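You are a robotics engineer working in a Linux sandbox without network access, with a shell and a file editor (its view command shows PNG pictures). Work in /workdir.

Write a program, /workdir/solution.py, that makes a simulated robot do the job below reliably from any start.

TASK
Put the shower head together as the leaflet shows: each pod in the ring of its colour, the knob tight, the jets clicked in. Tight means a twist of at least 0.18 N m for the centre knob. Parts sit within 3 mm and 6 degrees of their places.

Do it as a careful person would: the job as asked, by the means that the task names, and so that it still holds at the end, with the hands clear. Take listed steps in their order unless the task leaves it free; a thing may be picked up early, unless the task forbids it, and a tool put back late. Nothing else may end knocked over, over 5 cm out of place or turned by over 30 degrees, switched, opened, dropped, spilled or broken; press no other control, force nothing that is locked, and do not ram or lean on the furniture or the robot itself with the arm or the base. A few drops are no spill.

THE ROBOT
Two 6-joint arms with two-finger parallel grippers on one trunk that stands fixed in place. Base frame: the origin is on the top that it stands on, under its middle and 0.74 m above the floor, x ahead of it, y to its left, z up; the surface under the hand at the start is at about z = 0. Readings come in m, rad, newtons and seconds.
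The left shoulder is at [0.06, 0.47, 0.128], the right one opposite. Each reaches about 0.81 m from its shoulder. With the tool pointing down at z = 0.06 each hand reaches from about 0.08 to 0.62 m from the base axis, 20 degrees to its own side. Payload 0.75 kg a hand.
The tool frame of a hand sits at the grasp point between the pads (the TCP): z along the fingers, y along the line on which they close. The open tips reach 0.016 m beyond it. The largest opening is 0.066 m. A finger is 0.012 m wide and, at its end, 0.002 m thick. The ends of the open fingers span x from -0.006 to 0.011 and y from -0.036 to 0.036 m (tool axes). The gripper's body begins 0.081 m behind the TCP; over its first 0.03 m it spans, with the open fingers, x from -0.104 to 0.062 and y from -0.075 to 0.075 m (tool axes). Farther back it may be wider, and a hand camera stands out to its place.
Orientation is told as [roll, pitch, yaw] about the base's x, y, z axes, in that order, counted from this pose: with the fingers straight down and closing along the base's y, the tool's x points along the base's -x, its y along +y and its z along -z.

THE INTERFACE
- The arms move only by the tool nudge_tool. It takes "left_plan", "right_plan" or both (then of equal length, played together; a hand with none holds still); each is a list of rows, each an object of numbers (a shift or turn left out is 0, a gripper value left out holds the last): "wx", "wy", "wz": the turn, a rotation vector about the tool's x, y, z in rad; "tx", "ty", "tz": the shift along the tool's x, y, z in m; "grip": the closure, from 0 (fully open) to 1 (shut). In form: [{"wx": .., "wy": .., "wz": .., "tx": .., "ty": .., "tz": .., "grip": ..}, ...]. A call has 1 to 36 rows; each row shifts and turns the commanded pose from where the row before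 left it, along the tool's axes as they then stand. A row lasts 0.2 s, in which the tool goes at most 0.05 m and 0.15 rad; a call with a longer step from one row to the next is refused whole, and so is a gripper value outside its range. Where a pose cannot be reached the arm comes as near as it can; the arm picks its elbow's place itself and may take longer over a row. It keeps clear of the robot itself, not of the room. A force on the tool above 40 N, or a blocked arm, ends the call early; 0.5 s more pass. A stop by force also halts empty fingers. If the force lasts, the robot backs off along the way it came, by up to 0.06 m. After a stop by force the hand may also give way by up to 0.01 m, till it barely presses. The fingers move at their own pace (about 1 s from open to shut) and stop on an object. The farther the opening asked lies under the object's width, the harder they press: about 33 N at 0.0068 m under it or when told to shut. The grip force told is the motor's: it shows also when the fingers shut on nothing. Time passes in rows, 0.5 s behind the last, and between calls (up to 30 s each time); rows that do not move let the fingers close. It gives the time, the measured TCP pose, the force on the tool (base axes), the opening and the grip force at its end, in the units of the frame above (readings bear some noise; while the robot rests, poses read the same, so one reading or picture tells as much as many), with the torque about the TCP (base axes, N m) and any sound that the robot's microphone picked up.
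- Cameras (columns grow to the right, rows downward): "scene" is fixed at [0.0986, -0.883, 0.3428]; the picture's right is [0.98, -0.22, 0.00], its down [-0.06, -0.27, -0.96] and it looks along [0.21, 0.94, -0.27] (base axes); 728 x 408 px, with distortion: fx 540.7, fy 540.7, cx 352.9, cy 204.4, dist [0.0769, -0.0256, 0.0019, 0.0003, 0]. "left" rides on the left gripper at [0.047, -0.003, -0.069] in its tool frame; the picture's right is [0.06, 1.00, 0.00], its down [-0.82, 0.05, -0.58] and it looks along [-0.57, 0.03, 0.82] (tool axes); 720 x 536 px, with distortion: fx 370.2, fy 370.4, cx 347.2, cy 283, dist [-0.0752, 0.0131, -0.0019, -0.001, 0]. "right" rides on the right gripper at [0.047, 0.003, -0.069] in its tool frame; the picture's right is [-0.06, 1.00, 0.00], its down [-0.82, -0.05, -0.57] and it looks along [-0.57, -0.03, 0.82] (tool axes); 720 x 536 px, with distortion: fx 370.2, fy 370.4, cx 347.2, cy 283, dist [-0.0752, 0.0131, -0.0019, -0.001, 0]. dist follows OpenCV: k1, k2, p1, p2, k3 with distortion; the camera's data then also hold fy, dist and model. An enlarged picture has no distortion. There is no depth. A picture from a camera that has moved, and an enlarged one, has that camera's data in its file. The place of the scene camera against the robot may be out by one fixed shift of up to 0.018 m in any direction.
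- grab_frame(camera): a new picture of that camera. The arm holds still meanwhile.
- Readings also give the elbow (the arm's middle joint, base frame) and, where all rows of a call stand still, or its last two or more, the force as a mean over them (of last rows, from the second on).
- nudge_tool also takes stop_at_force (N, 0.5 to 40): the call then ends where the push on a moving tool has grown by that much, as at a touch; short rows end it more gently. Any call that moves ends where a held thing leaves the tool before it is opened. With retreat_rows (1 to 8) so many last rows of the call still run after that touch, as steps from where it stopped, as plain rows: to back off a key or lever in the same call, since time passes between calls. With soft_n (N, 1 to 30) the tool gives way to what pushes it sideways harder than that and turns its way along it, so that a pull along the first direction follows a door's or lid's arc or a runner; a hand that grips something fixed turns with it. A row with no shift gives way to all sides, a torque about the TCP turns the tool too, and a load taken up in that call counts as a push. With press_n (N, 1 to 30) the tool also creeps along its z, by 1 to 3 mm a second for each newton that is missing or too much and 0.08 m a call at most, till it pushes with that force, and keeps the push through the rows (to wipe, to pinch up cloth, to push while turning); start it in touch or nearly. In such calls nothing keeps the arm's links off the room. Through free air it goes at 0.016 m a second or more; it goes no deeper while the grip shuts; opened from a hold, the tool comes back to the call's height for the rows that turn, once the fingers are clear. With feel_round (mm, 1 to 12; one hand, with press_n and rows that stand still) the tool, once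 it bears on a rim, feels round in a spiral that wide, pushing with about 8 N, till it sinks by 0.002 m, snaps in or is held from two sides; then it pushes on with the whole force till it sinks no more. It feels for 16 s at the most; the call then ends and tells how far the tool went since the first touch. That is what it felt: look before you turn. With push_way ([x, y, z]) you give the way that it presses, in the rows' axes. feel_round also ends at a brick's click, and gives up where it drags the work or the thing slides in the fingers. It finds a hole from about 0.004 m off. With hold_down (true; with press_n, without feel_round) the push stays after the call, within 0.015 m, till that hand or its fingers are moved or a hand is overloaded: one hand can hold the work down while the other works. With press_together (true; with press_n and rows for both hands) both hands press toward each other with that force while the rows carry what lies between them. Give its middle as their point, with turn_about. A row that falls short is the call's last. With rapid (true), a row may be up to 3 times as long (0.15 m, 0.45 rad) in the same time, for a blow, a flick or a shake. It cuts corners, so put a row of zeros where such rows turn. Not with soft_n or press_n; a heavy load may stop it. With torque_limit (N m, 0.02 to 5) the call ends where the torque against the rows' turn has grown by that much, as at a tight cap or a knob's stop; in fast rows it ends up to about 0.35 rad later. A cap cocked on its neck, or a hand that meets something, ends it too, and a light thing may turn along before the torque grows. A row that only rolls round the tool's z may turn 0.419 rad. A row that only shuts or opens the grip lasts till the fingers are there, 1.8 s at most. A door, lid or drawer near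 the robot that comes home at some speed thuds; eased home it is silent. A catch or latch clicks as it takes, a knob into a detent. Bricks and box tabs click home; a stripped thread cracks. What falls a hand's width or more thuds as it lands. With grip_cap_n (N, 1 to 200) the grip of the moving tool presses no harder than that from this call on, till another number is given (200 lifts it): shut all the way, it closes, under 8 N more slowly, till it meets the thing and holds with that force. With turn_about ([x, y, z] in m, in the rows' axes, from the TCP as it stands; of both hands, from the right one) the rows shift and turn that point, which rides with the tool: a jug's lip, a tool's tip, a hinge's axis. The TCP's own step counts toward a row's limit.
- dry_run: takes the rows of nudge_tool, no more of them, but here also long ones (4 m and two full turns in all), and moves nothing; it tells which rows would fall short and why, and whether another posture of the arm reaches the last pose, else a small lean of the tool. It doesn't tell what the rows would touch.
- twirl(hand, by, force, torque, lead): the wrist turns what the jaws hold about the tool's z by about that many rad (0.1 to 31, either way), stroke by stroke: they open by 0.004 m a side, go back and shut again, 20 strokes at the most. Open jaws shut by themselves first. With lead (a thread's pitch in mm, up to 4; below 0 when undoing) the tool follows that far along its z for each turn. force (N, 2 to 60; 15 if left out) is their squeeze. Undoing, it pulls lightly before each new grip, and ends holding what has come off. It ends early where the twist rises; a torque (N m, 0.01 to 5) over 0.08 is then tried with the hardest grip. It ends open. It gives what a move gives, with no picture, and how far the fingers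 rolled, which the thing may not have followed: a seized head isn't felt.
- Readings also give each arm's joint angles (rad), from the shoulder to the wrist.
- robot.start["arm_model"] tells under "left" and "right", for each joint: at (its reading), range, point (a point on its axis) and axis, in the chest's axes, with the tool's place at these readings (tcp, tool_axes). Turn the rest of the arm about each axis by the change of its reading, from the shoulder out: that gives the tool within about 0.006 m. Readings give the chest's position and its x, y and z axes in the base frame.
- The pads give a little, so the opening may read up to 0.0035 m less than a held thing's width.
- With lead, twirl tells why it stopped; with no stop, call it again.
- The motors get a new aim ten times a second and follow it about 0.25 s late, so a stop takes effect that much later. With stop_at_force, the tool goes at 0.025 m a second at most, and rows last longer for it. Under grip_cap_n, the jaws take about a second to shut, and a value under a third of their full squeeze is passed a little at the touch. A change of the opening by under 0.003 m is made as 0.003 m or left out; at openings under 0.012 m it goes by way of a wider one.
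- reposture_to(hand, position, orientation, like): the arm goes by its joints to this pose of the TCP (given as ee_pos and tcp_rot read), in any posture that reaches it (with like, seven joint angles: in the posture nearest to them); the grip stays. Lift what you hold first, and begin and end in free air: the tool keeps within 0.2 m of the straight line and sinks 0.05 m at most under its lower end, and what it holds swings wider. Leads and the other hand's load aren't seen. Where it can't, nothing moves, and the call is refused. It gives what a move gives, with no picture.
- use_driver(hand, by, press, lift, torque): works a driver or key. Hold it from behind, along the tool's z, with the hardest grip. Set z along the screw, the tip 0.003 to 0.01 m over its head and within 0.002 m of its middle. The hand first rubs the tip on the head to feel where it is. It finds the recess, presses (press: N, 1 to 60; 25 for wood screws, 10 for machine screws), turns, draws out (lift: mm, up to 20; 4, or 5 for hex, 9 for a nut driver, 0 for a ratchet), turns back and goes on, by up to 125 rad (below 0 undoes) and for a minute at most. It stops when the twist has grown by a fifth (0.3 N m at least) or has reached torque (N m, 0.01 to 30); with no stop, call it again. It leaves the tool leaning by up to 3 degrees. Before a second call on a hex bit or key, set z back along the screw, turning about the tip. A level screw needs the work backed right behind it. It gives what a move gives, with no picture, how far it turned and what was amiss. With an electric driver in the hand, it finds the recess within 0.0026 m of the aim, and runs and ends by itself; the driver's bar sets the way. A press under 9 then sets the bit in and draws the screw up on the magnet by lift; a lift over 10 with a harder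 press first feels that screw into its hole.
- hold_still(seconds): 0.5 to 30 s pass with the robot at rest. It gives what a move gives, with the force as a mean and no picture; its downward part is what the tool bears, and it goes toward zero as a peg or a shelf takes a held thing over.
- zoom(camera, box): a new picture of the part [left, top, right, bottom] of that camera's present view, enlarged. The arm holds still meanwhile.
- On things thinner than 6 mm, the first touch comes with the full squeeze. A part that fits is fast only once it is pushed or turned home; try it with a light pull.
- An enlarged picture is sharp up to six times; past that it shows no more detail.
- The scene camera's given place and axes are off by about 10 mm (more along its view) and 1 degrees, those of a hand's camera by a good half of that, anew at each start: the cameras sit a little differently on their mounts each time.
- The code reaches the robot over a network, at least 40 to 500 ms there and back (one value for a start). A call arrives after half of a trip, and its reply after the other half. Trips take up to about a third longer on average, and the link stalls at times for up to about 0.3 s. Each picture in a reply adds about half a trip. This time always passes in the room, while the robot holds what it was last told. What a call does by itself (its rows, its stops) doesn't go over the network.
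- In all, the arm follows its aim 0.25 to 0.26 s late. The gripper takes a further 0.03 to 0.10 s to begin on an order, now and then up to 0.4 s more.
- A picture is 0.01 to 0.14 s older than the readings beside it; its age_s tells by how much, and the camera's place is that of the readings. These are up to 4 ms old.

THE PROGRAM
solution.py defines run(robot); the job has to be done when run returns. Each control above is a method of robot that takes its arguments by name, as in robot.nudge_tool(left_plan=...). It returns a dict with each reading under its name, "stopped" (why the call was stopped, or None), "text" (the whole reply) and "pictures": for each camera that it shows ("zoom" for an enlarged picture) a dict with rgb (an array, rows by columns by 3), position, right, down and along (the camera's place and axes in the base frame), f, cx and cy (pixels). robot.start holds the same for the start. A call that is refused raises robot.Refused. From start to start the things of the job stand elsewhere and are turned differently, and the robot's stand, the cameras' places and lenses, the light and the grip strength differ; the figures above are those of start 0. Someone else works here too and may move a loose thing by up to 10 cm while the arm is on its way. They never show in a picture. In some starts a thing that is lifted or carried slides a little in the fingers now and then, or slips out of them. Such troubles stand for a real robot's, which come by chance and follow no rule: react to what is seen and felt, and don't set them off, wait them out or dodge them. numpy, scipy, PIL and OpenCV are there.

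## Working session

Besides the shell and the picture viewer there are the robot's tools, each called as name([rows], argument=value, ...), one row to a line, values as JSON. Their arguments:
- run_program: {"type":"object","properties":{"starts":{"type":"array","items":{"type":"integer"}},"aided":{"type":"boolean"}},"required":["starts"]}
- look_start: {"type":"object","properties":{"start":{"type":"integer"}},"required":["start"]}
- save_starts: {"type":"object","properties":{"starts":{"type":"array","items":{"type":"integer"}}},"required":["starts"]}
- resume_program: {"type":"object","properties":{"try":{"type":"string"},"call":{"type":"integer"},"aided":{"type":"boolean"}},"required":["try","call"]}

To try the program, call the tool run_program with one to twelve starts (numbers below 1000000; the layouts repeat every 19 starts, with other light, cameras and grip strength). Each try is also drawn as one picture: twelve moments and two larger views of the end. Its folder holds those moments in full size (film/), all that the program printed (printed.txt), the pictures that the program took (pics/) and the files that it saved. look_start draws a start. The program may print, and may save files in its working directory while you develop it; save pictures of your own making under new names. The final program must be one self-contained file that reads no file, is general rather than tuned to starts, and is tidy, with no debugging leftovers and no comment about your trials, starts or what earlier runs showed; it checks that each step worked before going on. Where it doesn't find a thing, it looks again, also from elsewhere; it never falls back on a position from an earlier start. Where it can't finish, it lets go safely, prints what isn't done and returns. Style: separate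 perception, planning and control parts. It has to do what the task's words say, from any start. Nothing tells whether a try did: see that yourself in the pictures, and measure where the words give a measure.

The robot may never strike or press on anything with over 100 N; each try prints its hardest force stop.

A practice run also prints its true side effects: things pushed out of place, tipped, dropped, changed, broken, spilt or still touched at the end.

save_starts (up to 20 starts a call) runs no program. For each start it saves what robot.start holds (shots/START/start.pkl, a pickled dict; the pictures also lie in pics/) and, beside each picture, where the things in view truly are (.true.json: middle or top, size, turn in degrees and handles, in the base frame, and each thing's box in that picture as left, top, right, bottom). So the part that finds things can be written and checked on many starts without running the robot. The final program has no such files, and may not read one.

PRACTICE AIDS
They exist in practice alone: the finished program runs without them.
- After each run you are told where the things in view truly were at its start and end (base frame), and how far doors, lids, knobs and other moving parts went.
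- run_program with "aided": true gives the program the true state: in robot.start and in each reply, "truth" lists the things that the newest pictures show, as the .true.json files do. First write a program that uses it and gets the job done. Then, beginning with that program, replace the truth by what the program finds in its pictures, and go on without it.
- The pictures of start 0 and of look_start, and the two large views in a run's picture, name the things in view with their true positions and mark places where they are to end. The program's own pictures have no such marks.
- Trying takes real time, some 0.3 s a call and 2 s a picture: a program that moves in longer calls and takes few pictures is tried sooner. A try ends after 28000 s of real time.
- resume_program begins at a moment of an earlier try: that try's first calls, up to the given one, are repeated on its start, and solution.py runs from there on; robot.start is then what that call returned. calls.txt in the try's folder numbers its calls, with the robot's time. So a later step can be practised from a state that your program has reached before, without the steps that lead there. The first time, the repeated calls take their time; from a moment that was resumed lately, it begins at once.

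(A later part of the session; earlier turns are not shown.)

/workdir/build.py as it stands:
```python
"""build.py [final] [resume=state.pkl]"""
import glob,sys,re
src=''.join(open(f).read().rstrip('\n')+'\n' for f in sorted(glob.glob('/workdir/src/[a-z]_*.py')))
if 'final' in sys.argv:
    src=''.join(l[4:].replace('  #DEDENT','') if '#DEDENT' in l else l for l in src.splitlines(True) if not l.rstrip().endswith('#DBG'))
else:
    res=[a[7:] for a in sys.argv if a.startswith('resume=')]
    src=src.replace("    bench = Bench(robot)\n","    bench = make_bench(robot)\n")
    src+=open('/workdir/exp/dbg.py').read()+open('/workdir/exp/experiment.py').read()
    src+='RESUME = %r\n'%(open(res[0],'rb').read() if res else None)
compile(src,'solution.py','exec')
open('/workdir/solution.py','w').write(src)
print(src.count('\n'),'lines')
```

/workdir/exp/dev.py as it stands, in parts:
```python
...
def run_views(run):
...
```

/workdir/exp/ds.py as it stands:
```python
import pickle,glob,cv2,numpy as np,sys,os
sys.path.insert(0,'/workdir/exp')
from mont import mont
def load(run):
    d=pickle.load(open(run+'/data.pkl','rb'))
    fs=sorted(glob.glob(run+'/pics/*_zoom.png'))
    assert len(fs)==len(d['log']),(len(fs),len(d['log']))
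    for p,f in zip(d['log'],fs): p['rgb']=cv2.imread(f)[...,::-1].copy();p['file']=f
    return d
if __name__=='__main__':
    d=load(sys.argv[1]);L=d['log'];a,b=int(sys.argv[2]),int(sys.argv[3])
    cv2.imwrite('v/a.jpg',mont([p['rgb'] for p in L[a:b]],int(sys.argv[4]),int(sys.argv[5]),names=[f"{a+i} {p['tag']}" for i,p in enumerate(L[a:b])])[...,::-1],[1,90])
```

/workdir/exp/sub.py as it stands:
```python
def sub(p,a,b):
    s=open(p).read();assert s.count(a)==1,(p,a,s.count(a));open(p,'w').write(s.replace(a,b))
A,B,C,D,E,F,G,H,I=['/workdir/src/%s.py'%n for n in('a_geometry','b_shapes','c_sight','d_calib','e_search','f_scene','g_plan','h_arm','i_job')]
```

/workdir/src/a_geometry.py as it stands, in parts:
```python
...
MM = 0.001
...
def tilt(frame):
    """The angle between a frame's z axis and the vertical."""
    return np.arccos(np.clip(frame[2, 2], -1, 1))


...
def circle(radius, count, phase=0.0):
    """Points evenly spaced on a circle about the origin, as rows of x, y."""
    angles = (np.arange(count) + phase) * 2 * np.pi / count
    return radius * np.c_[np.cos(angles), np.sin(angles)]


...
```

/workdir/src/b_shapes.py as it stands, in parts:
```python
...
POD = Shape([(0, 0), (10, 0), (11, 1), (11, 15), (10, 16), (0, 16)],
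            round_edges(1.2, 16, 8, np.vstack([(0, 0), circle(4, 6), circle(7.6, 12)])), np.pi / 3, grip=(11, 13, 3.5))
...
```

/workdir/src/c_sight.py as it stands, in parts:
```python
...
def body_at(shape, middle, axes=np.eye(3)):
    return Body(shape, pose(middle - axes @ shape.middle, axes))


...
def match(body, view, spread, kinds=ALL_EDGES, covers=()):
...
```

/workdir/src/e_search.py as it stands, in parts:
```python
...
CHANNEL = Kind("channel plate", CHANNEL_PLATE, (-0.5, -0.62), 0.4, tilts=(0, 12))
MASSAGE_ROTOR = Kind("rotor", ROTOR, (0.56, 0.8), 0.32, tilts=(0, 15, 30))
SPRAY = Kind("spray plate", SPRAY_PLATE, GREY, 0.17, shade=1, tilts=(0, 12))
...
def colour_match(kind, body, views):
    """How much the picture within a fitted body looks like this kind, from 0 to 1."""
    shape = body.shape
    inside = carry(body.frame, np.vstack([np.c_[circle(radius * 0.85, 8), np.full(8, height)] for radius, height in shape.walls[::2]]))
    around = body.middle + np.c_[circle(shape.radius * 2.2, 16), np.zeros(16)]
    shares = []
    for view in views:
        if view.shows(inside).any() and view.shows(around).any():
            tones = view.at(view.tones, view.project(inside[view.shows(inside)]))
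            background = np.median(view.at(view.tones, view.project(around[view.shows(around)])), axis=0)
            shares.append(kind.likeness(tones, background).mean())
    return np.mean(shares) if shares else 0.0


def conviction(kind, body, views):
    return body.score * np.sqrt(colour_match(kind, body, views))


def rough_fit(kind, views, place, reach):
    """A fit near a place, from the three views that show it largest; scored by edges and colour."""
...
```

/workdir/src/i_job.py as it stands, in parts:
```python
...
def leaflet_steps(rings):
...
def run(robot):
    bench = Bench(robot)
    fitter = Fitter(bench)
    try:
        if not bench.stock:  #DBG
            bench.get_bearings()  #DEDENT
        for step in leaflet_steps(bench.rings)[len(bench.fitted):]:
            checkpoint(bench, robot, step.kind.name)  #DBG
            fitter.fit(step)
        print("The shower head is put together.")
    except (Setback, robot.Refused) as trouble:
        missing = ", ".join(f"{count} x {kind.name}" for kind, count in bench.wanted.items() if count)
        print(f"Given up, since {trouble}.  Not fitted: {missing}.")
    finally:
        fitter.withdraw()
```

```bash
cd /workdir && cat > exp/w2.py <<'E'
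import re,glob,collections
D=collections.defaultdict(list)
for f in sorted(glob.glob('runs/01[789]_start*/printed.txt')):
    for l in open(f):
        m=re.match(r'\[(\d+) p(\d+)\] (seat check|inspect \w+) (.*) score (\S+) col (\S+) .*?(truth off \[(.*?)\])?( tilt.*)?$',l)
        m=re.match(r'\[(\d+) p(\d+)\] (seat check|inspect) (?:left |right )?(.*) score (\S+) col (\S+)',l)
        if m:
            t=re.search(r'truth off \[(.*?)\]',l);d=sum(float(x)**2 for x in t[1].split())**.5 if t else 999
            D[m[4],m[3],d<7].append((float(m[5]),float(m[6]),f[5:8]+'_'+f.split('start')[1].split('/')[0]+'p'+m[2]))
for k in sorted(D):
    v=D[k]
    if k[2]:
        print(k,len(v),'lowest conv',[(s,c,n) for s,c,n in sorted(v,key=lambda x:x[0]*x[1]**.5)[:3]],'min score',min(v)[0])
    else: print('    FALSE',k,len(v),sorted(v,reverse=True)[:4])
E
python exp/w2.py
```

```text
    FALSE ('black pod', 'inspect', False) 49 [(0.93, 0.82, '017_11p72'), (0.9, 0.96, '017_11p77'), (0.84, 0.85, '018_13p142'), (0.59, 0.16, '018_18p92')]
('black pod', 'inspect', True) 33 lowest conv [(0.79, 0.74, '018_15p68'), (0.88, 0.62, '019_36p92'), (0.78, 0.81, '018_2p68')] min score 0.77
    FALSE ('black pod', 'seat check', False) 4 [(0.74, 0.73, '017_11p82'), (0.74, 0.67, '017_9p98'), (0.63, 0.57, '018_2p73'), (0.47, 0.61, '018_13p147')]
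('black pod', 'seat check', True) 17 lowest conv [(0.64, 0.61, '017_5p65'), (0.68, 0.62, '017_0p71'), (0.67, 0.75, '018_17p80')] min score 0.64
    FALSE ('brown pod', 'inspect', False) 6 [(0.89, 0.76, '017_11p84'), (0.85, 0.88, '018_13p155'), (0.84, 0.85, '017_9p100'), (0.83, 0.83, '018_13p162')]
('brown pod', 'inspect', True) 34 lowest conv [(0.77, 0.83, '017_5p68'), (0.81, 0.78, '019_26p91'), (0.91, 0.66, '019_25p107')] min score 0.77
    FALSE ('brown pod', 'seat check', False) 5 [(0.8, 0.68, '017_11p89'), (0.77, 0.68, '017_9p105'), (0.75, 0.97, '018_13p168'), (0.47, 0.9, '018_13p160')]
('brown pod', 'seat check', True) 18 lowest conv [(0.78, 0.53, '019_25p117'), (0.68, 0.94, '017_5p78'), (0.77, 0.78, '018_8p94')] min score 0.68
    FALSE ('centre knob', 'inspect', False) 6 [(0.71, 0.72, '018_2p124'), (0.67, 0.74, '017_9p136'), (0.57, 0.81, '018_13p199'), (0.51, 0.73, '019_26p138')]
('centre knob', 'inspect', True) 14 lowest conv [(0.54, 0.75, '017_11p123'), (0.62, 0.77, '017_5p110'), (0.7, 0.69, '019_25p153')] min score 0.54
    FALSE ('centre knob', 'seat check', False) 6 [(0.76, 0.76, '017_11p129'), (0.76, 0.71, '017_9p141'), (0.72, 0.86, '017_11p132'), (0.7, 0.72, '017_9p144')]
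('centre knob', 'seat check', True) 30 lowest conv [(0.66, 0.64, '017_5p115'), (0.57, 0.88, '017_5p118'), (0.59, 0.83, '018_2p131')] min score 0.57
    FALSE ('channel plate', 'inspect', False) 4 [(0.83, 0.9, '018_13p171'), (0.82, 0.97, '017_11p92'), (0.8, 0.92, '017_11p98'), (0.72, 0.88, '018_13p177')]
('channel plate', 'inspect', True) 68 lowest conv [(0.67, 0.86, '017_3p91'), (0.72, 0.86, '019_36p120'), (0.72, 0.89, '017_1p110')] min score 0.67
    FALSE ('channel plate', 'seat check', False) 3 [(0.82, 0.87, '017_11p103'), (0.81, 0.8, '017_9p119'), (0.61, 0.9, '018_13p182')]
('channel plate', 'seat check', True) 16 lowest conv [(0.69, 0.87, '017_5p92'), (0.73, 0.85, '018_15p99'), (0.76, 0.85, '018_2p94')] min score 0.69
    FALSE ('flow limiter', 'inspect', False) 7 [(0.87, 0.9, '017_9p46'), (0.85, 0.91, '017_11p46'), (0.82, 0.92, '017_9p55'), (0.81, 0.94, '018_13p46')]
('flow limiter', 'inspect', True) 30 lowest conv [(0.8, 0.55, '018_15p51'), (0.71, 0.78, '019_36p46'), (0.78, 0.65, '019_36p51')] min score 0.71
    FALSE ('flow limiter', 'seat check', False) 3 [(0.67, 0.98, '018_13p51'), (0.67, 0.86, '017_9p60'), (0.64, 0.95, '017_11p51')]
('flow limiter', 'seat check', True) 19 lowest conv [(0.64, 0.96, '017_5p51'), (0.72, 0.78, '019_25p53'), (0.73, 0.78, '017_1p51')] min score 0.64
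    FALSE ('jet', 'inspect', False) 15 [(0.93, 0.87, '019_26p167'), (0.93, 0.83, '017_9p146'), (0.92, 0.91, '017_11p161'), (0.89, 0.94, '018_13p217')]
('jet', 'inspect', True) 66 lowest conv [(0.73, 0.5, '018_18p226'), (0.7, 0.57, '018_18p223'), (0.68, 0.66, '019_31p174')] min score 0.68
    FALSE ('jet', 'seat check', False) 25 [(0.78, 0.89, '017_11p157'), (0.78, 0.88, '017_9p171'), (0.76, 0.9, '017_11p159'), (0.76, 0.89, '018_13p233')]
('jet', 'seat check', True) 121 lowest conv [(0.57, 0.58, '017_5p134'), (0.71, 0.42, '017_3p158'), (0.69, 0.52, '017_3p141')] min score 0.57
    FALSE ('rotor', 'inspect', False) 3 [(0.81, 0.92, '017_11p105'), (0.72, 0.88, '018_13p184'), (0.01, 0.0, '019_31p103')]
('rotor', 'inspect', True) 25 lowest conv [(0.79, 0.57, '017_1p117'), (0.64, 0.87, '017_9p121'), (0.76, 0.75, '017_5p94')] min score 0.64
    FALSE ('rotor', 'seat check', False) 3 [(0.64, 0.64, '017_11p110'), (0.57, 0.65, '017_9p126'), (0.48, 0.69, '018_13p189')]
('rotor', 'seat check', True) 16 lowest conv [(0.48, 0.66, '018_15p111'), (0.49, 0.64, '017_5p99'), (0.54, 0.6, '017_1p122')] min score 0.48
    FALSE ('spray plate', 'inspect', False) 5 [(0.88, 0.92, '017_11p113'), (0.82, 0.86, '017_9p129'), (0.76, 0.71, '019_26p130'), (0.64, 0.9, '018_2p109')]
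('spray plate', 'inspect', True) 16 lowest conv [(0.83, 0.13, '019_33p138'), (0.58, 0.69, '018_2p117'), (0.76, 0.81, '017_5p102')] min score 0.58
    FALSE ('spray plate', 'seat check', False) 3 [(0.88, 0.64, '017_11p118'), (0.86, 0.45, '017_9p134'), (0.75, 0.6, '018_13p197')]
('spray plate', 'seat check', True) 17 lowest conv [(0.82, 0.11, '019_33p135'), (0.76, 0.5, '017_5p108'), (0.89, 0.37, '017_0p119')] min score 0.73
    FALSE ('white pod', 'inspect', False) 3 [(0.86, 0.81, '017_11p65'), (0.8, 0.8, '017_11p53'), (0.19, 0.01, '019_35p61')]
('white pod', 'inspect', True) 37 lowest conv [(0.65, 0.49, '019_31p55'), (0.72, 0.57, '019_36p58'), (0.65, 0.78, '018_16p58')] min score 0.65
    FALSE ('white pod', 'seat check', False) 4 [(0.75, 0.8, '017_11p70'), (0.68, 0.89, '017_9p68'), (0.68, 0.83, '018_13p58'), (0.64, 0.9, '018_2p61')]
('white pod', 'seat check', True) 18 lowest conv [(0.61, 0.9, '017_5p58'), (0.68, 0.76, '017_3p66'), (0.65, 0.86, '018_15p63')] min score 0.61
```

```bash
cd /workdir && cat src/f_scene.py src/g_plan.py
```

```text
# =============================================================================
# Planning: the room that the hands have
# =============================================================================

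class Box:
    """A block between two corners (mm), turned by `yaw` (degrees) about the bowl's axis."""

    def __init__(self, low, high, yaw=0):
        self.half = np.subtract(high, low) * MM / 2
        self.frame = pose(axes=turn(UP * yaw * DEG)) @ pose(np.add(high, low) * MM / 2)

    def beyond(self, points):
        return np.abs(carry(inverse(self.frame), points)) - self.half

    def distance(self, points):
        beyond = self.beyond(points)
        return np.linalg.norm(np.maximum(beyond, 0), axis=-1) + np.minimum(beyond.max(axis=-1), 0)

    def corners(self):
        return carry(self.frame, np.array(list(product((-1, 1), repeat=3))) * self.half)


BOARD = Box((-190, -330, -12), (80, 330, 0))
RACK = Box((-153, -295, 0), (-127, -120, 6))
HANDLE_AND_CRADLE = [Box((-176, -14, 0), (-50, 14, 32)), Box((-137, -27, 0), (-113, 27, 18)),
                     *(Box((52, -10, 0), (68, 10, 18), yaw) for yaw in (-135, -60, 60, 135))]
BEYOND_THE_BOARD = Box((-400, 410, -50), (400, 900, 85))
ROBOT_COLUMNS = [((0.0, 0.0), 0.05), ((0.03, 0.47), 0.12), ((0.03, -0.47), 0.12)]


def prism_points(section, half_width, step=15 * MM):
    """Points round a prism along y, of a section given as (x, z) in mm."""
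    rim = straight_edges([(x, 0, z) for x, z in section + section[:1]], step / MM).points
    rim = np.vstack([rim, [(x * MM, 0, z * MM) for x, z in section]])
    return np.vstack([rim + Y_AXIS * y for y in np.linspace(-half_width, half_width, int(2 * half_width / step) + 1)])


GRIPPER_BODY = np.vstack([
    prism_points([(33, -68), (50, -59), (61, -75), (66, -120), (45, -200), (-45, -200),
                  (-108, -140), (-108, -103), (-90, -79)], 30 * MM, 20 * MM),
    prism_points([(34, -77), (34, -115), (-34, -115), (-34, -77)], 79 * MM, 25 * MM)])


def hand_points(gap):
    """Points on the hand's surface in the tool frame, close together toward the fingertips."""
    blends = np.array([((1 - u) * (1 - v), (1 - u) * v, u * (1 - v), u * v)
                       for u in np.linspace(0, 1, 5) for v in (0, 0.5, 1) if u in (0, 1) or v != 0.5])
    fingers = [blends @ (corners[:4] + (corners[4:] - corners[:4]) * share)
               for corners in finger_corners(gap) for share in np.linspace(0, 1, 18) ** 1.4]
    return np.vstack(fingers + [GRIPPER_BODY])


def surface_points(body):
    """Points on a body's rims, in the frame that its pose is given in."""
    rings = [np.c_[circle(radius, 20), np.full(20, height)] for radius, height in body.shape.bulk]
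    return carry(body.frame, np.vstack(rings))


@dataclass
class Scene:
    """The board with all that is fixed on it, the bowl, and the parts.  All of them may be out by `doubt`.

    The board's frame is the one that the bowl had before it was touched.
    """

    board: np.ndarray
    bowl: Body
    parts: list = field(default_factory=list)
    doubt: float = 0.0

    def local(self, points):
        return carry(inverse(self.board), points)

    def having(self, *bodies):
        return replace(self, parts=self.parts + list(bodies))

    def without(self, body):
        return replace(self, parts=[part for part in self.parts if part is not body])

    def clearance(self, points):
        """How far points keep from everything solid; it is not told beyond Shape.SURROUND."""
        room = min(Shape.SURROUND, *((np.hypot(*(points[:, :2] - centre).T) - radius).min() for centre, radius in ROBOT_COLUMNS))
        points = points[points[:, 2] < 0.11 + self.doubt]
        if not len(points):
            return room
        local = self.local(points)
        gaps = [local[:, 2].min() + BOARD_TOP] + [box.distance(local).min() for box in (BOARD, RACK, *HANDLE_AND_CRADLE)]
        low, high = points.min(axis=0), points.max(axis=0)
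        for body in (self.bowl, *self.parts):
            if np.linalg.norm(np.clip(body.middle, low, high) - body.middle) < 1.3 * body.shape.girth + Shape.SURROUND:
                gaps.append(body.shape.distance(carry(inverse(body.frame), points)).min())
        return min(room, min(gaps) - self.doubt)

    def trespass(self, points):
        """How deep points go where the leaflet leans behind the board, or other things may lie beside it."""
        local = self.local(points)
        leaflet = (local[:, 0] - 0.095 - 0.26 * local[:, 2]).max()
        return max(0.0, max(leaflet, -BEYOND_THE_BOARD.distance(local).min()) + self.doubt)

    def floor(self, point):
        """The point on the board or the table under a point."""
        local = self.local(point) * (1, 1, 0)
        return carry(self.board, local - UP * BOARD_TOP * (BOARD.distance(local) > 0))

    def rise_from_bowl(self, body):
        """How far a body has to go straight up to be free of the bowl and its post."""
        if apart(body.middle, self.bowl.middle) > BOWL.girth:
            return 0.0
        top = BOWL.height if apart(body.middle, self.bowl.middle) < body.shape.girth + 8 * MM else 39 * MM
        return top + 8 * MM - self.local(surface_points(body))[:, 2].min()

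    def let_fall(self, body):
        """A body moved straight down till it meets something."""
        while self.clearance(surface_points(body)) > 0:
            body = Body(body.shape, shifted(body.frame, -UP * 2 * MM))
        return body

    def footing(self, body):
        """How nearly a body rests on something, neither afloat nor sunk in, from 0 to 1."""
        return 1 / (1 + ((self.clearance(surface_points(body)) - MM) / (5.5 * MM)) ** 4)

    def room_at(self, spot):
        """How wide a circle round a spot on the floor is level and free."""
        local = self.local(spot) * (1, 1, 0)
        gaps = [abs(BOARD.beyond(local)[:2].max())] + [box.distance(local) for box in (RACK, *HANDLE_AND_CRADLE)]
        gaps += [apart(body.middle, spot) - body.shape.girth for body in (self.bowl, *self.parts)]
        return min(gaps + [apart(centre, spot) - radius - 0.03 for centre, radius in ROBOT_COLUMNS])

    def in_plain_view(self, point, eye):
        return self.clearance(point + unit(eye - point) * np.arange(0.025, 0.1, 0.004)[:, None]) + self.doubt > 0

    def hidden_share(self, body, eye):
        """How much of a body the bowl and the parts hide from the eye."""
        points = surface_points(body)
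        return np.any([cover.hides(points, eye) for cover in (self.bowl, *self.parts)], axis=0).mean()

    def blot_out(self, view):
        """Take all that is here, with the handle and the cradle, out of what a view is searched for."""
        for box in HANDLE_AND_CRADLE:
            view.blot_out(carry(self.board, box.corners()))
        for body in (self.bowl, *self.parts):
            view.blot_out(surface_points(body))


# =============================================================================
# Planning: paths and viewpoints
# =============================================================================

WIDE_OPEN = 66 * MM
SIGHT_LINE = unit(np.array([-0.27, 0, 1]))


def leeway(scene, points):
    return scene.clearance(points) - scene.trespass(points)


def plan_route(linkage, scene, start, goal, carried):
    """Corners of a path in joint angles, along which the `carried` points (tool frame) keep clear."""
    def room(joints):
        return leeway(scene, carry(linkage.forward(joints), carried))

    def tightest(corners, enough):
        least = np.inf
        for a, b in zip(corners, corners[1:]):
            count = int(np.abs((b - a) * (35, 35, 25, 15, 15, 8)).sum()) + 2
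            for joints in np.linspace(a, b, count):
                least = min(least, room(joints))
                if least < enough:
                    return least
        return least

    wanted = min(12 * MM, room(start) - MM, room(goal) - MM)
    best, best_room = None, -np.inf
    for rise, draw_in in sorted(product((0, 0.05, 0.1, 0.17, 0.26, 0.4), (0, 0.3, 0.7)), key=lambda way: way[0] + way[1] / 2):
        detour = np.array([0, -rise - draw_in / 2, draw_in, 0, rise - draw_in / 2, 0])
        corners = [start, *np.clip([start + detour, goal + detour], Linkage.LOW, Linkage.HIGH), goal] if detour.any() else [start, goal]
        least = min(tightest(corners, best_room), tightest(corners[1:-1], best_room) - 0.5 * (12 * MM - wanted))
        if least > best_room:
            best, best_room = corners, least
        if least >= wanted:
            break
    if best_room < min(wanted, 0) - 3 * MM - scene.doubt / 2:
        raise Setback("no free way for the hand")
    return best[1:]


@dataclass
class Viewpoint:
    tool: np.ndarray
    joints: np.ndarray
    eye: np.ndarray
    ray: np.ndarray
    hidden: float = 0.0


def viewpoints(calibration, scene, point, distances, leans):
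    """Free poses of the open hand from which its camera sees a point."""
    linkage, camera, hand = calibration.linkage, calibration.mount[:3, 3], hand_points(WIDE_OPEN)
    found = []
    for distance, lean, swing in product(distances, leans, np.arange(-150, 151, 15) * DEG):
        axes = tool_axes(linkage.bearing(point) + swing, lean)
        tool = pose(point - axes @ (camera + SIGHT_LINE * distance), axes)
        joints = linkage.joints(tool)
        if linkage.allows(joints) and joints[2] > 0.3 and scene.in_plain_view(point, carry(tool, camera)):
            points = carry(tool, hand)
            if scene.clearance(points) > 15 * MM - scene.doubt / 2 and not scene.trespass(points):
                found.append(Viewpoint(tool, joints, carry(tool, camera), axes @ SIGHT_LINE))
    return found


def varied_viewpoints(choices, count):
    """Viewpoints whose postures differ as much as can be, in an order that spares the wrist."""
    chosen = sorted(choices, key=lambda spot: abs(spot.joints[5]))[:1]
    while 0 < len(chosen) < min(count, len(choices)):
        chosen.append(max(choices, key=lambda spot: min(np.linalg.norm((spot.joints - other.joints) * (2, 2, 1, 2, 1, 0.6))
                                                        for other in chosen)))
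    return sorted(chosen, key=lambda spot: spot.joints[5])


def next_viewpoint(choices, joints, rays_so_far, facing=np.zeros(3)):
    """A steep, clear, easy viewpoint near the present posture that looks another way, and if asked against `facing`."""
    def cost(spot):
        nearest = min((np.arccos(np.clip(spot.ray @ ray, -1, 1)) for ray in rays_so_far), default=np.pi)
        return (np.linalg.norm(spot.joints - joints) + 3 * (1 + spot.tool[2, 2]) + 20 * spot.hidden + 5 * max(0.7 - spot.joints[2], 0)
                + 30 * max(35 * DEG - nearest, 0) / max(len(rays_so_far), 1) ** 2 + 15 * spot.ray @ facing)
    if not choices:
        raise Setback("no place to look from")
    return min(choices, key=cost)


# =============================================================================
# Planning: taking a part and setting it down
# =============================================================================

FINGER_END = 16 * MM
PAD_MIDDLE = 3 * MM
SPOTS_ON_PAD = PAD_MIDDLE + np.array([0, -2.2, 2.2]) * MM
LETTING_GO = 7 * MM
AMPLE_ROOM = 3 * MM
LIFT = 25 * MM
DEPTHS = np.array([4.5, 2.5]) * MM
SEATING_LEANS = np.array([0, -10, 10, -20, 20]) * DEG
RIGHTING_LEANS = np.array([-40, 40, -50, 50]) * DEG
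ANY_LEANS = np.r_[RIGHTING_LEANS, np.array([0, -15, 15, -30, 30, -90, 90, -130, 130, -140, 140]) * DEG]


@dataclass
class Hold:
    """A way to hold a part, as the tool's poses in the part's frame: one for each turn about its axis."""

    tools: list
    width: float
    cost: float


def holds_on(shape, leans, spots_on_pad=SPOTS_ON_PAD):
    """Holds across a part's round side, the tool leaning from its axis by each of `leans`.

    Those in which the hand's camera sees the part end on cost more, as its tilt is then hard to tell.
    """
    radius, upper, lower = shape.grip
    spins = np.arange(0, 2 * np.pi - 0.01, shape.period if shape is ROTOR else 15 * DEG)
    holds = []
    for lean, depth, off_axis in product(leans, DEPTHS, spots_on_pad):
        pinch = UP * (upper + (lower - upper) * abs(lean) / np.pi)
        axes = tool_axes(0, lean)
        tool = pose(pinch - axes @ (off_axis, 0, FINGER_END - depth), axes)
        end_on = abs(lean - 28 * DEG) < 13 * DEG
        cost = min(abs(lean), 60 * DEG) / (20 * DEG) + (DEPTHS[0] - depth + abs(off_axis - PAD_MIDDLE)) / (2 * MM) + 1.5 * end_on
        holds.append(Hold([pose(axes=turn(UP * spin)) @ tool for spin in spins], 2 * radius, cost))
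    return holds


def holds_by_the_ends(shape):
    """Holds on the two flat faces of a small part that lies on its side."""
    sideways = [pose(axes=turn(X_AXIS * side * np.pi / 2)) @ pose((-PAD_MIDDLE, 0, DEPTHS[0] - FINGER_END)) for side in (-1, 1)]
    return [Hold([pose(shape.middle, turn(UP * spin)) @ tool for spin in np.arange(0, 360, 15) * DEG], shape.height, 4)
            for tool in sideways if shape.girth < shape.height]


def levelled(body):
    """The same body turned about its axis till its y axis is level, where its turn does not matter."""
    if body.shape.girth > body.shape.height or not DEG < tilt(body.frame) < 179 * DEG:
        return body
    level = unit(np.cross(UP, body.axis))
    return Body(body.shape, pose(body.frame[:3, 3], np.c_[np.cross(level, body.axis), level, body.axis]), body.score)


@dataclass
class Place:
    """Where a part is to go.

    It comes straight down from `approach` above it, has to be centred within `tolerance` at `gate` above it,
    may be let go up to `slack` above it, and may stay up to `proud` above it.
    """

    body: Body
    approach: float = LIFT
    gate: float = 0.0
    slack: float = 4 * MM
    proud: float = 4 * MM
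    tolerance: float = 1.5 * MM
    worth: float = 0.0
    keyed: bool = False

    def holds(self, body):
        """Whether a body sits here."""
        local = inverse(self.body.frame) @ body.frame
        return (np.hypot(*local[:2, 3]) < 2 * MM and -2 * MM < local[2, 3] < self.proud
                and tilt(local) < np.clip(1.5 * MM / body.shape.girth, 2 * DEG, 6 * DEG))

    def release_pose(self, tool, held):
        """The pose nearest to `tool` at which the held part is in this place."""
        axes, goal = (tool @ held.frame)[:3, :3], self.body.frame[:3, :3]
        axes = goal if self.keyed else goal @ axes_along(goal.T @ axes[:, 2]).T @ goal.T @ axes
        return pose(self.body.frame[:3, 3], axes) @ inverse(held.frame)


def merit(linkage, scene, tool, hand, approach, least):
    """How good a pose is for the hand to be let down into; -inf if it has less than `least` room."""
    slant = np.pi - tilt(tool)
    if slant > 56 * DEG:
        return -np.inf
    joints = linkage.joints(shifted(tool, UP * approach))
    if not (linkage.allows(joints) and linkage.allows(linkage.joints(tool))):
        return -np.inf
    points, room = carry(tool, hand), AMPLE_ROOM
    for lift in (0, 6 * MM, 14 * MM, LIFT):
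        room = min(room, scene.clearance(points + UP * lift))
        if room < least:
            return -np.inf
    strain = 6 * max(0.6 - joints[2], 0) + 40 * max(0.42 - joints[2], 0) + (joints[3] / 1.1) ** 2 + (joints[5] / 2.0) ** 2
    return (1.5 * (room - AMPLE_ROOM) - 0.3 * scene.trespass(points)) / MM - strain - slant / (30 * DEG) - 5 * abs(tool[2, 1])


def merits(linkage, scene, body, hold, margin, least, approach=LIFT):
    """The merit of each turn of a hold on a body, the fingers `margin` wider than the body."""
    hand, scene = hand_points(hold.width + margin), scene.having(body)
    return np.array([merit(linkage, scene, body.frame @ tool, hand, approach, least) for tool in hold.tools])


@dataclass
class Errand:
    """A hand takes a part at `grasp`, from `opening`, and brings it to a place."""

    side: str
    grasp: np.ndarray
    opening: float
    width: float
    place: Place
    merit: float


def best_errand(side, linkage, scene, part, holds, places, least):
    """The best way for one arm to bring a part to one of these places, or None."""
    best = None
    for hold in sorted(holds, key=lambda hold: hold.cost):
        if not places or best and best.merit > max(place.worth for place in places) - hold.cost - 1:
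            break
        wide, narrow = (merits(linkage, scene, part, hold, margin, least) for margin in (2 * LETTING_GO, LETTING_GO))
        taking = np.maximum(wide, narrow - 1.5)
        for place in places if np.isfinite(taking).any() else ():
            leaving = merits(linkage, scene, place.body, hold, LETTING_GO, least, place.approach)
            totals = taking + (leaving if place.keyed else leaving.max()) + place.worth - hold.cost
            k = totals.argmax()
            if totals[k] > (best.merit if best else -np.inf):
                opening = hold.width + LETTING_GO * (2 if wide[k] == taking[k] else 1)
                best = Errand(side, part.frame @ hold.tools[k], opening, hold.width, place, totals[k])
    return best


def free_spots(scene, shape, linkages, near, count=3):
    """Level, free spots in easy reach of these arms, near a point but not at it."""
    def worth(spot):
        room = scene.room_at(spot) - shape.girth if apart(spot, near) > 0.025 else 0
        stretch = sum(max(abs(apart(linkage.shoulder, spot) - 0.42) - 0.08, 0) for linkage in linkages)
        return -np.inf if room < 4 * MM else min(room - 0.04, 0) / 0.006 - stretch / 0.025 - apart(spot, near) / 0.15

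    grid = [scene.floor(np.array([x, y, 0])) for x in np.arange(0.14, 0.45, 0.015) for y in np.arange(-0.33, 0.2, 0.015)]
    spots = []
    for value, spot in sorted(((worth(spot), spot) for spot in grid), key=lambda pair: -pair[0]):
        if np.isfinite(value) and len(spots) < count and all(apart(spot, other) > 0.06 for other, _ in spots):
            spots.append((spot, value))
    return spots


def standing_places(shape, spots):
    return [Place(Body(shape, pose(spot)), worth=worth) for spot, worth in spots]


def lying_places(shape, spots, linkage, scene):
    """Places on its side from which this arm can stand a part up."""
    places = []
    for (spot, worth), way in product(spots[:2], circle(1, 12)):
        body = levelled(body_at(shape, spot + UP * shape.girth, axes_along(np.r_[way, 0])))
        onward = max(merits(linkage, scene, body, hold, LETTING_GO, -MM).max() for hold in holds_on(shape, RIGHTING_LEANS))
        places.append(Place(body, worth=worth + onward))
    return sorted((place for place in places if np.isfinite(place.worth)), key=lambda place: -place.worth)[:14]


def plan_errand(linkages, fitter, scene, part, seat, relays):
    """The next errand for a part: to its seat (if given) by the `fitter` arm, else to stand free, else to lie free.

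    The more `relays` the part has been through, the poorer a way to its seat is accepted.
    """
    shape, part = part.shape, levelled(part)
    seating = holds_on(shape, [0], [0]) if shape is KNOB else holds_on(shape, SEATING_LEANS)
    sides = sorted(linkages, key=lambda side: apart(linkages[side].shoulder, part.middle) - 0.1 * (side == fitter))

    def errands(least):
        yield seat and best_errand(fitter, linkages[fitter], scene, part, seating, [seat], least)
        spots = {side: free_spots(scene, shape, {linkages[side], linkages[fitter]}, part.middle) for side in sides}
        for side in sides:
            yield best_errand(side, linkages[side], scene, part, holds_on(shape, ANY_LEANS), standing_places(shape, spots[side]), least)
        for side in sides if tilt(part.frame) > 45 * DEG else ():
            places = lying_places(shape, spots[side], linkages[fitter], scene)
            yield best_errand(side, linkages[side], scene, part, holds_on(shape, ANY_LEANS) + holds_by_the_ends(shape), places, least)

    for least, lowest_merit in ((0.5 * MM, -14), (-1 * MM, -25), (-3 * MM, -np.inf)):
        for errand in errands(least):
            if errand and errand.merit > lowest_merit + (4 - 5 * relays if errand.place is seat else errand.place.worth):
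                return errand
    raise Setback("no way to take hold of it")


def plan_release(linkage, scene, tool, held, width, place):
    """The best pose of the tool that sets the held part in a place."""
    frame = place.body.frame
    nearest = inverse(frame) @ place.release_pose(tool, held)
    spins = [0] if place.keyed else np.arange(-180, 180, 7.5) * DEG
    hold = Hold([pose(axes=turn(UP * spin)) @ nearest for spin in spins], width, 0)
    totals = merits(linkage, scene, place.body, hold, LETTING_GO, -1.5 * MM, place.approach) - 0.2 * np.abs(spins)
    if not np.isfinite(totals.max()):
        raise Setback("it cannot be set down the way that it is held")
    return frame @ hold.tools[totals.argmax()]


def plan_press(linkage, scene, body):
    """The best pose of the shut hand with its tips on a body's top, and the point of the tips that touches."""
    choices = []
    for lean in SEATING_LEANS:
        tip, axes = np.array([PAD_MIDDLE + 3.5 * MM * np.sign(lean), 0, FINGER_END]), tool_axes(0, lean)
        tool = pose(UP * body.shape.height - axes @ tip, axes)
        hold = Hold([pose(axes=turn(UP * spin)) @ tool for spin in np.arange(0, 360, 15) * DEG], 0, abs(lean) / (10 * DEG))
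        totals = [merit(linkage, scene, body.frame @ tool, hand_points(0), LIFT, 0) - hold.cost for tool in hold.tools]
        choices.append((max(totals), body.frame @ hold.tools[np.argmax(totals)], tip))
    best, tool, tip = max(choices, key=lambda choice: choice[0])
    if not np.isfinite(best):
        raise Setback("no room to press on it")
    return tool, tip


def plan_turning_grasp(linkage, body, roll):
    """The pose of the hand round a standing body, its axis on the body's and its wrist at this roll."""
    joints = linkage.joints(body.frame @ holds_on(body.shape, [0], [0])[0].tools[0])
    return linkage.forward(np.r_[joints[:5], roll])
```

```bash
cd /workdir && cp -r src src_019 && cat > exp/w3.py <<'E'
exec(open('exp/sub.py').read())
sub(E,"circle(shape.radius * 2.2, 16), np.zeros(16)]","circle(min(2.2 * shape.radius, shape.radius + 0.016), 16), np.zeros(16)]")
sub(E,'''def conviction(kind, body, views):
    return body.score * np.sqrt(colour_match(kind, body, views))
''','''def conviction(kind, body, views):
    """How surely a fit shows this kind.  A sharp fit needs little help from the colour, but for the pods, which share a shape."""
    sharp = body.score > 0.65 and kind.shape is not POD
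    return body.score * np.sqrt(max(colour_match(kind, body, views), 0.4 * sharp))
''')
E
python exp/w3.py; cat > exp/w4.py <<'E'
exec(open('/workdir/exp/dev.py').read())
import re
for s in (33,26,23):
    run=f'runs/019_start{s}';g=run_views(run);txt=open(run+'/printed.txt').read()
    for k,tag,name,sc,col,mid in re.findall(r'p(\d+)\] (seat check|inspect \w+) (spray plate|channel plate|rotor) score (\S+) col (\S+) \[(.*?)\]',txt):
        kind={k.name:k for k in (SPRAY,CHANNEL,MASSAGE_ROTOR)}[name]
        b=body_at(kind.shape,np.array(mid.split(),float)*MM)
        print(s,k,tag,name,sc,col,'-> %.2f'%colour_match(kind,b,[g(int(k)-1),g(int(k))]))
E
python exp/w4.py
```

```text
33 106 inspect left channel plate 0.87 0.97 -> 0.97
33 112 inspect left channel plate 0.81 0.89 -> 0.92
33 115 inspect right channel plate 0.81 0.89 -> 0.87
33 120 seat check channel plate 0.80 0.83 -> 0.84
33 122 inspect right rotor 0.84 0.76 -> 0.81
33 127 seat check rotor 0.60 0.66 -> 0.67
33 130 inspect right spray plate 0.84 0.92 -> 0.93
33 135 seat check spray plate 0.82 0.11 -> 0.90
33 138 inspect right spray plate 0.83 0.13 -> 0.89
26 101 inspect left channel plate 0.80 0.95 -> 0.92
26 107 inspect left channel plate 0.83 0.94 -> 0.98
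26 110 inspect right channel plate 0.82 0.96 -> 0.95
26 115 seat check channel plate 0.78 0.86 -> 0.86
26 117 inspect right rotor 0.82 0.72 -> 0.69
26 122 inspect right rotor 0.83 0.81 -> 0.83
26 127 seat check rotor 0.57 0.65 -> 0.65
26 130 inspect right spray plate 0.76 0.71 -> 0.77
26 136 seat check spray plate 0.82 0.48 -> 0.82
23 89 inspect left channel plate 0.82 0.86 -> 0.81
23 95 inspect left channel plate 0.82 0.92 -> 0.97
23 98 inspect right channel plate 0.79 0.97 -> 0.98
23 103 seat check channel plate 0.80 0.83 -> 0.83
23 105 inspect right rotor 0.85 0.89 -> 0.87
23 110 seat check rotor 0.56 0.58 -> 0.58
23 113 inspect right spray plate 0.86 0.90 -> 0.92
23 118 seat check spray plate 0.79 0.84 -> 0.87
```

```bash
cd /workdir && cat src/a_geometry.py src/h_arm.py
```

```text
"""Put the shower head together as its leaflet shows.

The file is laid out in layers: geometry, the parts' shapes, perception,
planning, control, and last the job itself.  Lengths are metres and angles
radians; a pose is a 4 x 4 matrix in the base frame.
"""
import copy
import re
from contextlib import suppress
from dataclasses import dataclass, field, replace
from functools import cached_property
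from itertools import permutations, product

import cv2
import numpy as np
from scipy import ndimage
from scipy.optimize import least_squares
from scipy.spatial.transform import Rotation

# =============================================================================
# Geometry
# =============================================================================

MM = 0.001
DEG = np.pi / 180
X_AXIS, Y_AXIS, UP = np.eye(3)
FINGERS_DOWN = np.diag([-1.0, 1.0, -1.0])


class Setback(Exception):
    """A step did not work out; it may be tried again."""


def turn(vector):
    """The rotation matrix of a rotation vector."""
    return cv2.Rodrigues(np.asarray(vector, float))[0]


def turn_vector(axes):
    return Rotation.from_matrix(axes).as_rotvec()


def pose(position=(0, 0, 0), axes=np.eye(3)):
    result = np.eye(4)
    result[:3, :3], result[:3, 3] = axes, position
    return result


def inverse(frame):
    return pose(-frame[:3, :3].T @ frame[:3, 3], frame[:3, :3].T)


def carry(frame, points):
    """Points given in a frame, expressed in that frame's parent."""
    return np.asarray(points) @ frame[:3, :3].T + frame[:3, 3]


def shifted(frame, shift):
    return pose(frame[:3, 3] + shift, frame[:3, :3])


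def unit(vectors):
    return vectors / (np.linalg.norm(vectors, axis=-1, keepdims=True) + 1e-12)


def wrap(angle, period=2 * np.pi):
    return (angle + period / 2) % period - period / 2


def heading(vector):
    return np.arctan2(vector[1], vector[0])


def tilt(frame):
    """The angle between a frame's z axis and the vertical."""
    return np.arccos(np.clip(frame[2, 2], -1, 1))


def apart(a, b):
    """The level distance between two points."""
    return np.hypot(a[0] - b[0], a[1] - b[1])


def axes_along(axis):
    """The least rotation that takes z to the given direction."""
    normal = np.cross(UP, axis)
    about = unit(normal) if np.linalg.norm(normal) > 1e-9 else X_AXIS
    return turn(about * np.arctan2(np.linalg.norm(normal), axis[2]))


def tool_axes(yaw, lean=0.0):
    """Fingers down, the camera looking toward `yaw`, the tips swung that way by `lean`."""
    return turn(UP * yaw) @ turn(Y_AXIS * -lean) @ FINGERS_DOWN


def circle(radius, count, phase=0.0):
    """Points evenly spaced on a circle about the origin, as rows of x, y."""
    angles = (np.arange(count) + phase) * 2 * np.pi / count
    return radius * np.c_[np.cos(angles), np.sin(angles)]


class Linkage:
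    """One arm's kinematics.  Joints: waist, shoulder, elbow, twist, pitch, roll.

    Shoulder and elbow are counted between the lines that join the joints' axes.
    """

    LOW = np.array([-2.9, -1.5, 0.22, -1.35, 0.3, -2.9])
    HIGH = np.array([2.9, 1.38, 2.84, 1.35, 2.15, 2.9])

    def __init__(self, model, chest):
        points = np.array(model["point"])
        self.shoulder = points[1] + chest
        self.upper = np.linalg.norm(points[3] - points[1])
        self.fore = np.linalg.norm(points[5] - points[3])
        self.hand = np.linalg.norm(model["tcp"] - points[5])

    def forward(self, joints):
        waist = turn(UP * joints[0])
        upper = waist @ turn(Y_AXIS * joints[1])
        fore = upper @ turn(Y_AXIS * joints[2])
        tool = fore @ turn(UP * joints[3]) @ turn(Y_AXIS * joints[4]) @ turn(UP * joints[5])
        reach = upper[:, 2] * self.upper + fore[:, 2] * self.fore + tool[:, 2] * self.hand
        return pose(self.shoulder + reach, tool)

    def joints(self, tool):
        """The joint angles of a tool pose; out of reach, the elbow comes out straight."""
        wrist = tool[:3, 3] - tool[:3, 2] * self.hand - self.shoulder
        cosine = (wrist @ wrist - self.upper**2 - self.fore**2) / (2 * self.upper * self.fore)
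        elbow = np.arccos(np.clip(cosine, -1, 1))
        slope = np.arctan2(np.hypot(wrist[0], wrist[1]), wrist[2])
        shoulder = slope - np.arctan2(self.fore * np.sin(elbow), self.upper + self.fore * np.cos(elbow))
        waist = heading(wrist)
        rest = (turn(UP * waist) @ turn(Y_AXIS * (shoulder + elbow))).T @ tool[:3, :3]
        return np.array([waist, shoulder, elbow, heading(rest[:, 2]), np.arccos(np.clip(rest[2, 2], -1, 1)),
                         np.arctan2(rest[2, 1], -rest[2, 0])])

    def line(self, start, goal):
        """Joint angles along the straight line from one pose to another."""
        shift, swing = goal[:3, 3] - start[:3, 3], turn_vector(goal[:3, :3] @ start[:3, :3].T)
        return [self.joints(pose(start[:3, 3] + shift * share, turn(swing * share) @ start[:3, :3]))
                for share in np.linspace(0, 1, int(np.linalg.norm(shift) / (7.9 * MM)) + 2)]

    def levers(self, joints, point):
        """How far a point of the tool sinks for each radian of each joint."""
        here, *moved = (carry(self.forward(joints + step), point)[2] for step in np.vstack([np.zeros(6), 1e-4 * np.eye(6)]))
        return (here - np.array(moved)) / 1e-4

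    def allows(self, joints):
        return bool(np.all((joints > self.LOW) & (joints < self.HIGH)))

    def bearing(self, point):
        """The direction from the shoulder to a point."""
        return heading(np.asarray(point) - self.shoulder)




# =============================================================================
# Control
# =============================================================================

class Stopped(Setback):
    """A move ended early."""


class Arm:
    """One arm with its gripper and camera.  Poses and joints are the true ones, as the calibration has them.

    The joints are springs with friction: each trails its aim whichever way it goes, and sags under the
    arm's weight, so the aim is set ahead by as much.  `intent` is the pose that the arm was last sent to,
    `held` the part in its fingers, in the tool frame, and `sounds` what was heard during its moves.
    """

    FRICTION = np.array([3.5, 19, 5, 1.5, 4.5, 5.5]) * 1e-3
    STIFFNESS = np.array([90, 180, 250, 40, 100, 15])
    WEIGHT_AT_WRIST = 8.0
    SWAY = np.array([10, 0, 0, -14, 0, 14]) * 1e-3
    RUN_UP = 15 * MM
    TOUCH = 5.0
    NEARLY_STRAIGHT = 0.35
    STILL = {"tx": 0.0}

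    def __init__(self, robot, side):
        self.robot, self.side, self.reply = robot, side, robot.start
        self.linkage = Linkage(robot.start["arm_model"][side], np.array(robot.start["chest position"]))
        picture = robot.start["pictures"][side]
        self.size, self.focal, self.centre = np.array(picture["rgb"].shape[1::-1]), picture["f"], (picture["cx"], picture["cy"])
        self.calibration = Calibration(self.linkage, inverse(self.read_pose()) @ given_camera(picture))
        self.held, self.sounds = None, []
        self.forget_aim()

    def reading(self, name):
        return self.reply[f"{self.side}_{name}"]

    def read_pose(self):
        return pose(self.reading("ee_pos"), Rotation.from_euler("xyz", self.reading("tcp_rot")).as_matrix() @ FINGERS_DOWN)

    @property
    def joints(self):
        return self.linkage.joints(self.read_pose()) + self.calibration.offsets

    @property
    def tool(self):
        return self.linkage.forward(self.joints)

    @property
    def gap(self):
        return self.reading("finger_gap")

    def heard(self, word):
        return any(word in sound for sound in self.sounds)

    def give(self, joints, point, force):
        """How far the joints yield to a weight at a point of the tool."""
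        return force * self.linkage.levers(joints, point) / self.STIFFNESS

    def aim_for(self, joints):
        sag = self.give(joints, -UP * self.linkage.hand, self.WEIGHT_AT_WRIST)
        return joints - sag - self.calibration.offsets

    def forget_aim(self):
        """A call that is stopped sets the aim to where the arm then is, which the readings tell only roughly."""
        self.aim, self.aim_known, self.intent = self.linkage.joints(self.read_pose()), False, self.tool

    def fix_aim(self):
        """In free air, set the aim outright, so that it is known."""
        aim = self.aim_for(self.joints)
        tool = self.linkage.forward(aim)
        angles = Rotation.from_matrix(tool[:3, :3] @ FINGERS_DOWN).as_euler("xyz")
        with suppress(self.robot.Refused):
            self.reply = self.robot.reposture_to(hand=self.side, position=tool[:3, 3].tolist(), orientation=angles.tolist(),
                                                 like=list(self.reading("joint angles")))
            self.aim, self.aim_known = aim, not self.reply["stopped"]

    def play(self, rows, **options):
        """Run rows; raises Stopped if they end early."""
        for first in range(0, len(rows), 36):
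            self.reply = self.robot.nudge_tool(**{f"{self.side}_plan": rows[first:first + 36]}, **options)
            self.sounds += re.findall(r"^heard: (.*)", self.reply["text"], re.MULTILINE)
            log_reply(self)  #DBG
            if self.reply["stopped"]:
                self.forget_aim()
                raise Stopped(self.reply["stopped"])
            if "out of reach" in self.reply["text"] or self.aim[2] < self.NEARLY_STRAIGHT:
                self.aim_known = False

    def rows_to(self, aim, stride):
        """Rows that take the aim there, joint by joint."""
        for count in range(1, 100):
            poses = [self.linkage.forward(joints) for joints in np.linspace(self.aim, aim, count + 1)]
            steps = [inverse(before) @ after for before, after in zip(poses, poses[1:])]
            steps = np.array([np.r_[step[:3, 3], turn_vector(step[:3, :3])] for step in steps])
            if np.linalg.norm(steps[:, :3], axis=1).max() < stride and np.linalg.norm(steps[:, 3:], axis=1).max() < 0.14:
                break
        self.aim = aim
        return [dict(zip(("tx", "ty", "tz", "wx", "wy", "wz"), step.tolist())) for step in steps]

    def rows_through(self, start, corners, stride):
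        """Rows that take the arm from these joint angles through those."""
        rows, ahead = [], None
        for corner in corners:
            lead = np.sign(corner - start) * (np.abs(corner - start) > 3e-4) * self.FRICTION
            if ahead is None or (lead != ahead).any():
                rows += self.rows_to(self.aim_for(start) + lead, 0.04)
            rows += self.rows_to(self.aim_for(corner) + lead, stride)
            start, ahead = corner, lead
        self.intent = self.linkage.forward(start)
        return rows

    def follow(self, corners, rest=3, gap=None):
        rows = self.rows_through(self.joints, corners, 0.04)
        if gap is not None:
            rows[0]["grip"] = self.closure(gap)
        self.play(rows + [self.STILL] * rest)

    def glide(self, goal, rest=3):
        """Go to a pose nearby along a straight line."""
        start, *corners = self.linkage.line(self.tool, goal)
        self.play(self.rows_through(start, corners, 8 * MM) + [self.STILL] * rest)

    def rise(self, height):
        """Go straight up."""
        self.glide(shifted(self.tool, UP * height))

    def sink(self, depth):
        """Go on straight down, slowly."""
        start, *corners = self.linkage.line(self.intent, shifted(self.intent, -UP * depth))
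        self.play(self.rows_through(start, corners, 3 * MM) + [self.STILL] * 6)

    def come_down(self, goal):
        """Come straight down to a pose.  Before that, a dying sway frees the joints that then stand still."""
        start, *corners = self.linkage.line(shifted(goal, UP * self.RUN_UP), goal)
        rows = self.rows_through(self.joints, self.linkage.line(self.tool, shifted(goal, UP * self.RUN_UP))[1:], 8 * MM)
        for swing in range(8, -1, -1):
            rows += self.rows_to(self.aim_for(start) + self.SWAY * swing / 8 * (-1) ** swing, 0.04) + [self.STILL]
        self.play(rows + self.rows_through(start, corners, 3 * MM) + [self.STILL] * 7)

    def line_up(self, goal, point, tolerance):
        """Come down to a pose in free air, over again till a point of the tool stops close enough to its place."""
        self.fix_aim()
        allowance = np.zeros(3)
        for gain in (0.7, 0.5, 0.4, 0.3, 0.3, 0.3, 0.3):
            self.come_down(shifted(goal, allowance))
            log("    line_up", self.miss(goal, point) / MM, "yaw %.2f" % (turn_vector(self.tool[:3, :3] @ goal[:3, :3].T)[2] / DEG), "elbow %.2f" % self.joints[2])  #DBG
            if np.hypot(*self.miss(goal, point)[:2]) < tolerance:
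                return
            allowance -= gain * np.clip(self.miss(goal, point), -4 * MM, 4 * MM)
            tolerance *= 1.1

    def close_in(self, goal, point):
        """Come down carefully to a pose at which the fingers stand round or on something."""
        self.line_up(shifted(goal, UP * 13 * MM), point, 1.2 * MM)
        self.sink(self.miss(goal, point)[2] - 3 * MM)
        for too_high in (10 * MM, 5 * MM, 3 * MM):
            height = self.miss(goal, point)[2]
            if height > too_high or height > 4 * MM and self.reading("force")[2] > self.TOUCH:
                log("  met", height / MM, self.reading("force"))  #DBG
                raise Setback("the fingers met something")
            if height > 1.6 * MM:
                self.sink(min(height - MM, 4 * MM))
        log("  closed in", self.miss(goal, point) / MM, self.reading("force"))  #DBG
        if self.reading("force")[2] > self.TOUCH:
            self.relax()

    def miss(self, goal, point):
        """The way from the place that a point of the tool has in `goal` to where it is."""
        return carry(self.tool, point) - carry(goal, point)

    def pushing_aim(self, joints, point, force):
        lead = self.give(joints, point, force)
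        return self.aim_for(joints) + lead + np.clip(self.linkage.levers(joints, point) / 0.1, -1, 1) * self.FRICTION

    def catch_up(self, point):
        """Take the height at which a point of the tool has come to rest for the intended one."""
        self.intent = shifted(self.intent, UP * self.miss(self.intent, point)[2])

    def push(self, point, force):
        """Bear straight down through a point of the tool, with about this force, till the next move."""
        self.catch_up(point)
        self.play(self.rows_to(self.pushing_aim(self.linkage.joints(self.intent), point, force), 5 * MM) + [self.STILL] * 5)

    def rock(self, point, force, radius, twist):
        """Bear down, and go once round a small circle about the intended place, twisting to and fro."""
        self.catch_up(point)
        pivot, rows = carry(self.intent, point), []
        for shift in [*circle(radius, 10), (radius, 0), (0, 0)]:
            tool = pose(pivot + (*shift, 0), turn(UP * twist * shift[1] / radius)) @ pose(-pivot) @ self.intent
            rows += self.rows_to(self.pushing_aim(self.linkage.joints(tool), point, force), 0.04) + [self.STILL]
        self.play(rows + [self.STILL] * 3)

    def roll(self, angle, step=0.4, rest=2, **options):
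        """Turn the hand about its own axis, by at most `step` in a row."""
        count = int(abs(angle) / step) + 1
        self.aim = self.aim + np.eye(6)[5] * angle
        self.intent = self.intent @ pose(axes=turn(UP * angle))
        self.play([{"wz": float(angle / count)}] * count + [self.STILL] * rest, **options)

    def relax(self):
        """Aim where the arm is, so that it pushes nowhere."""
        self.follow([self.joints], rest=1)

    def float_about(self, goal):
        """Aim at a pose nearby, but for the wrist's roll, with no lead: when jolted, the arm settles about there."""
        self.play(self.rows_to(self.aim_for(np.r_[self.linkage.joints(goal)[:5], self.joints[5]]), 5 * MM))

    @staticmethod
    def closure(gap):
        return float(np.clip(1 - gap / WIDE_OPEN, 0, 1))

    def set_gap(self, gap):
        self.play([{"grip": self.closure(gap)}, self.STILL, self.STILL])

    def look(self, point=None, radius=0.0):
        """A picture of what lies within `radius` of a point, or else of all that the camera sees."""
        middle = half = self.size / 2
        if point is not None:
            local = carry(inverse(self.tool @ self.calibration.mount), point)
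            scale = self.focal / max(local[2], 0.02)
            half = half * np.clip(radius * scale / half[1], 1 / 6, 1)
            middle = np.clip(local[:2] * scale + self.centre, half, self.size - half)
        reply = self.robot.zoom(camera=self.side, box=np.r_[middle - half, middle + half].astype(int).tolist())
        saw(reply, self)  #DBG
        return View(reply["pictures"]["zoom"], self.calibration, self.gap)
```

```bash
cd /workdir && cat > exp/w5.py <<'E'
exec(open('exp/sub.py').read())
sub(I,"leaflet_steps(bench.rings)[len(bench.fitted):]:","leaflet_steps(bench.rings):")
sub('build.py','''    src+=open('/workdir/exp/dbg.py')''','''    src=src.replace("in leaflet_steps(bench.rings):","in leaflet_steps(bench.rings)[len(bench.fitted):]:")
    src+=open('/workdir/exp/dbg.py')''')
E
python exp/w5.py && python build.py; sort -k2 -n /tmp/mem.log | tail -3; df -h /workdir | tail -1; du -sh runs
```

```text
2298 lines
08:50:41 2861 17
08:51:41 2931 17
08:51:11 2995 17
/dev/vda        252G  3.1G   79G   4% /
1.7G	runs
```

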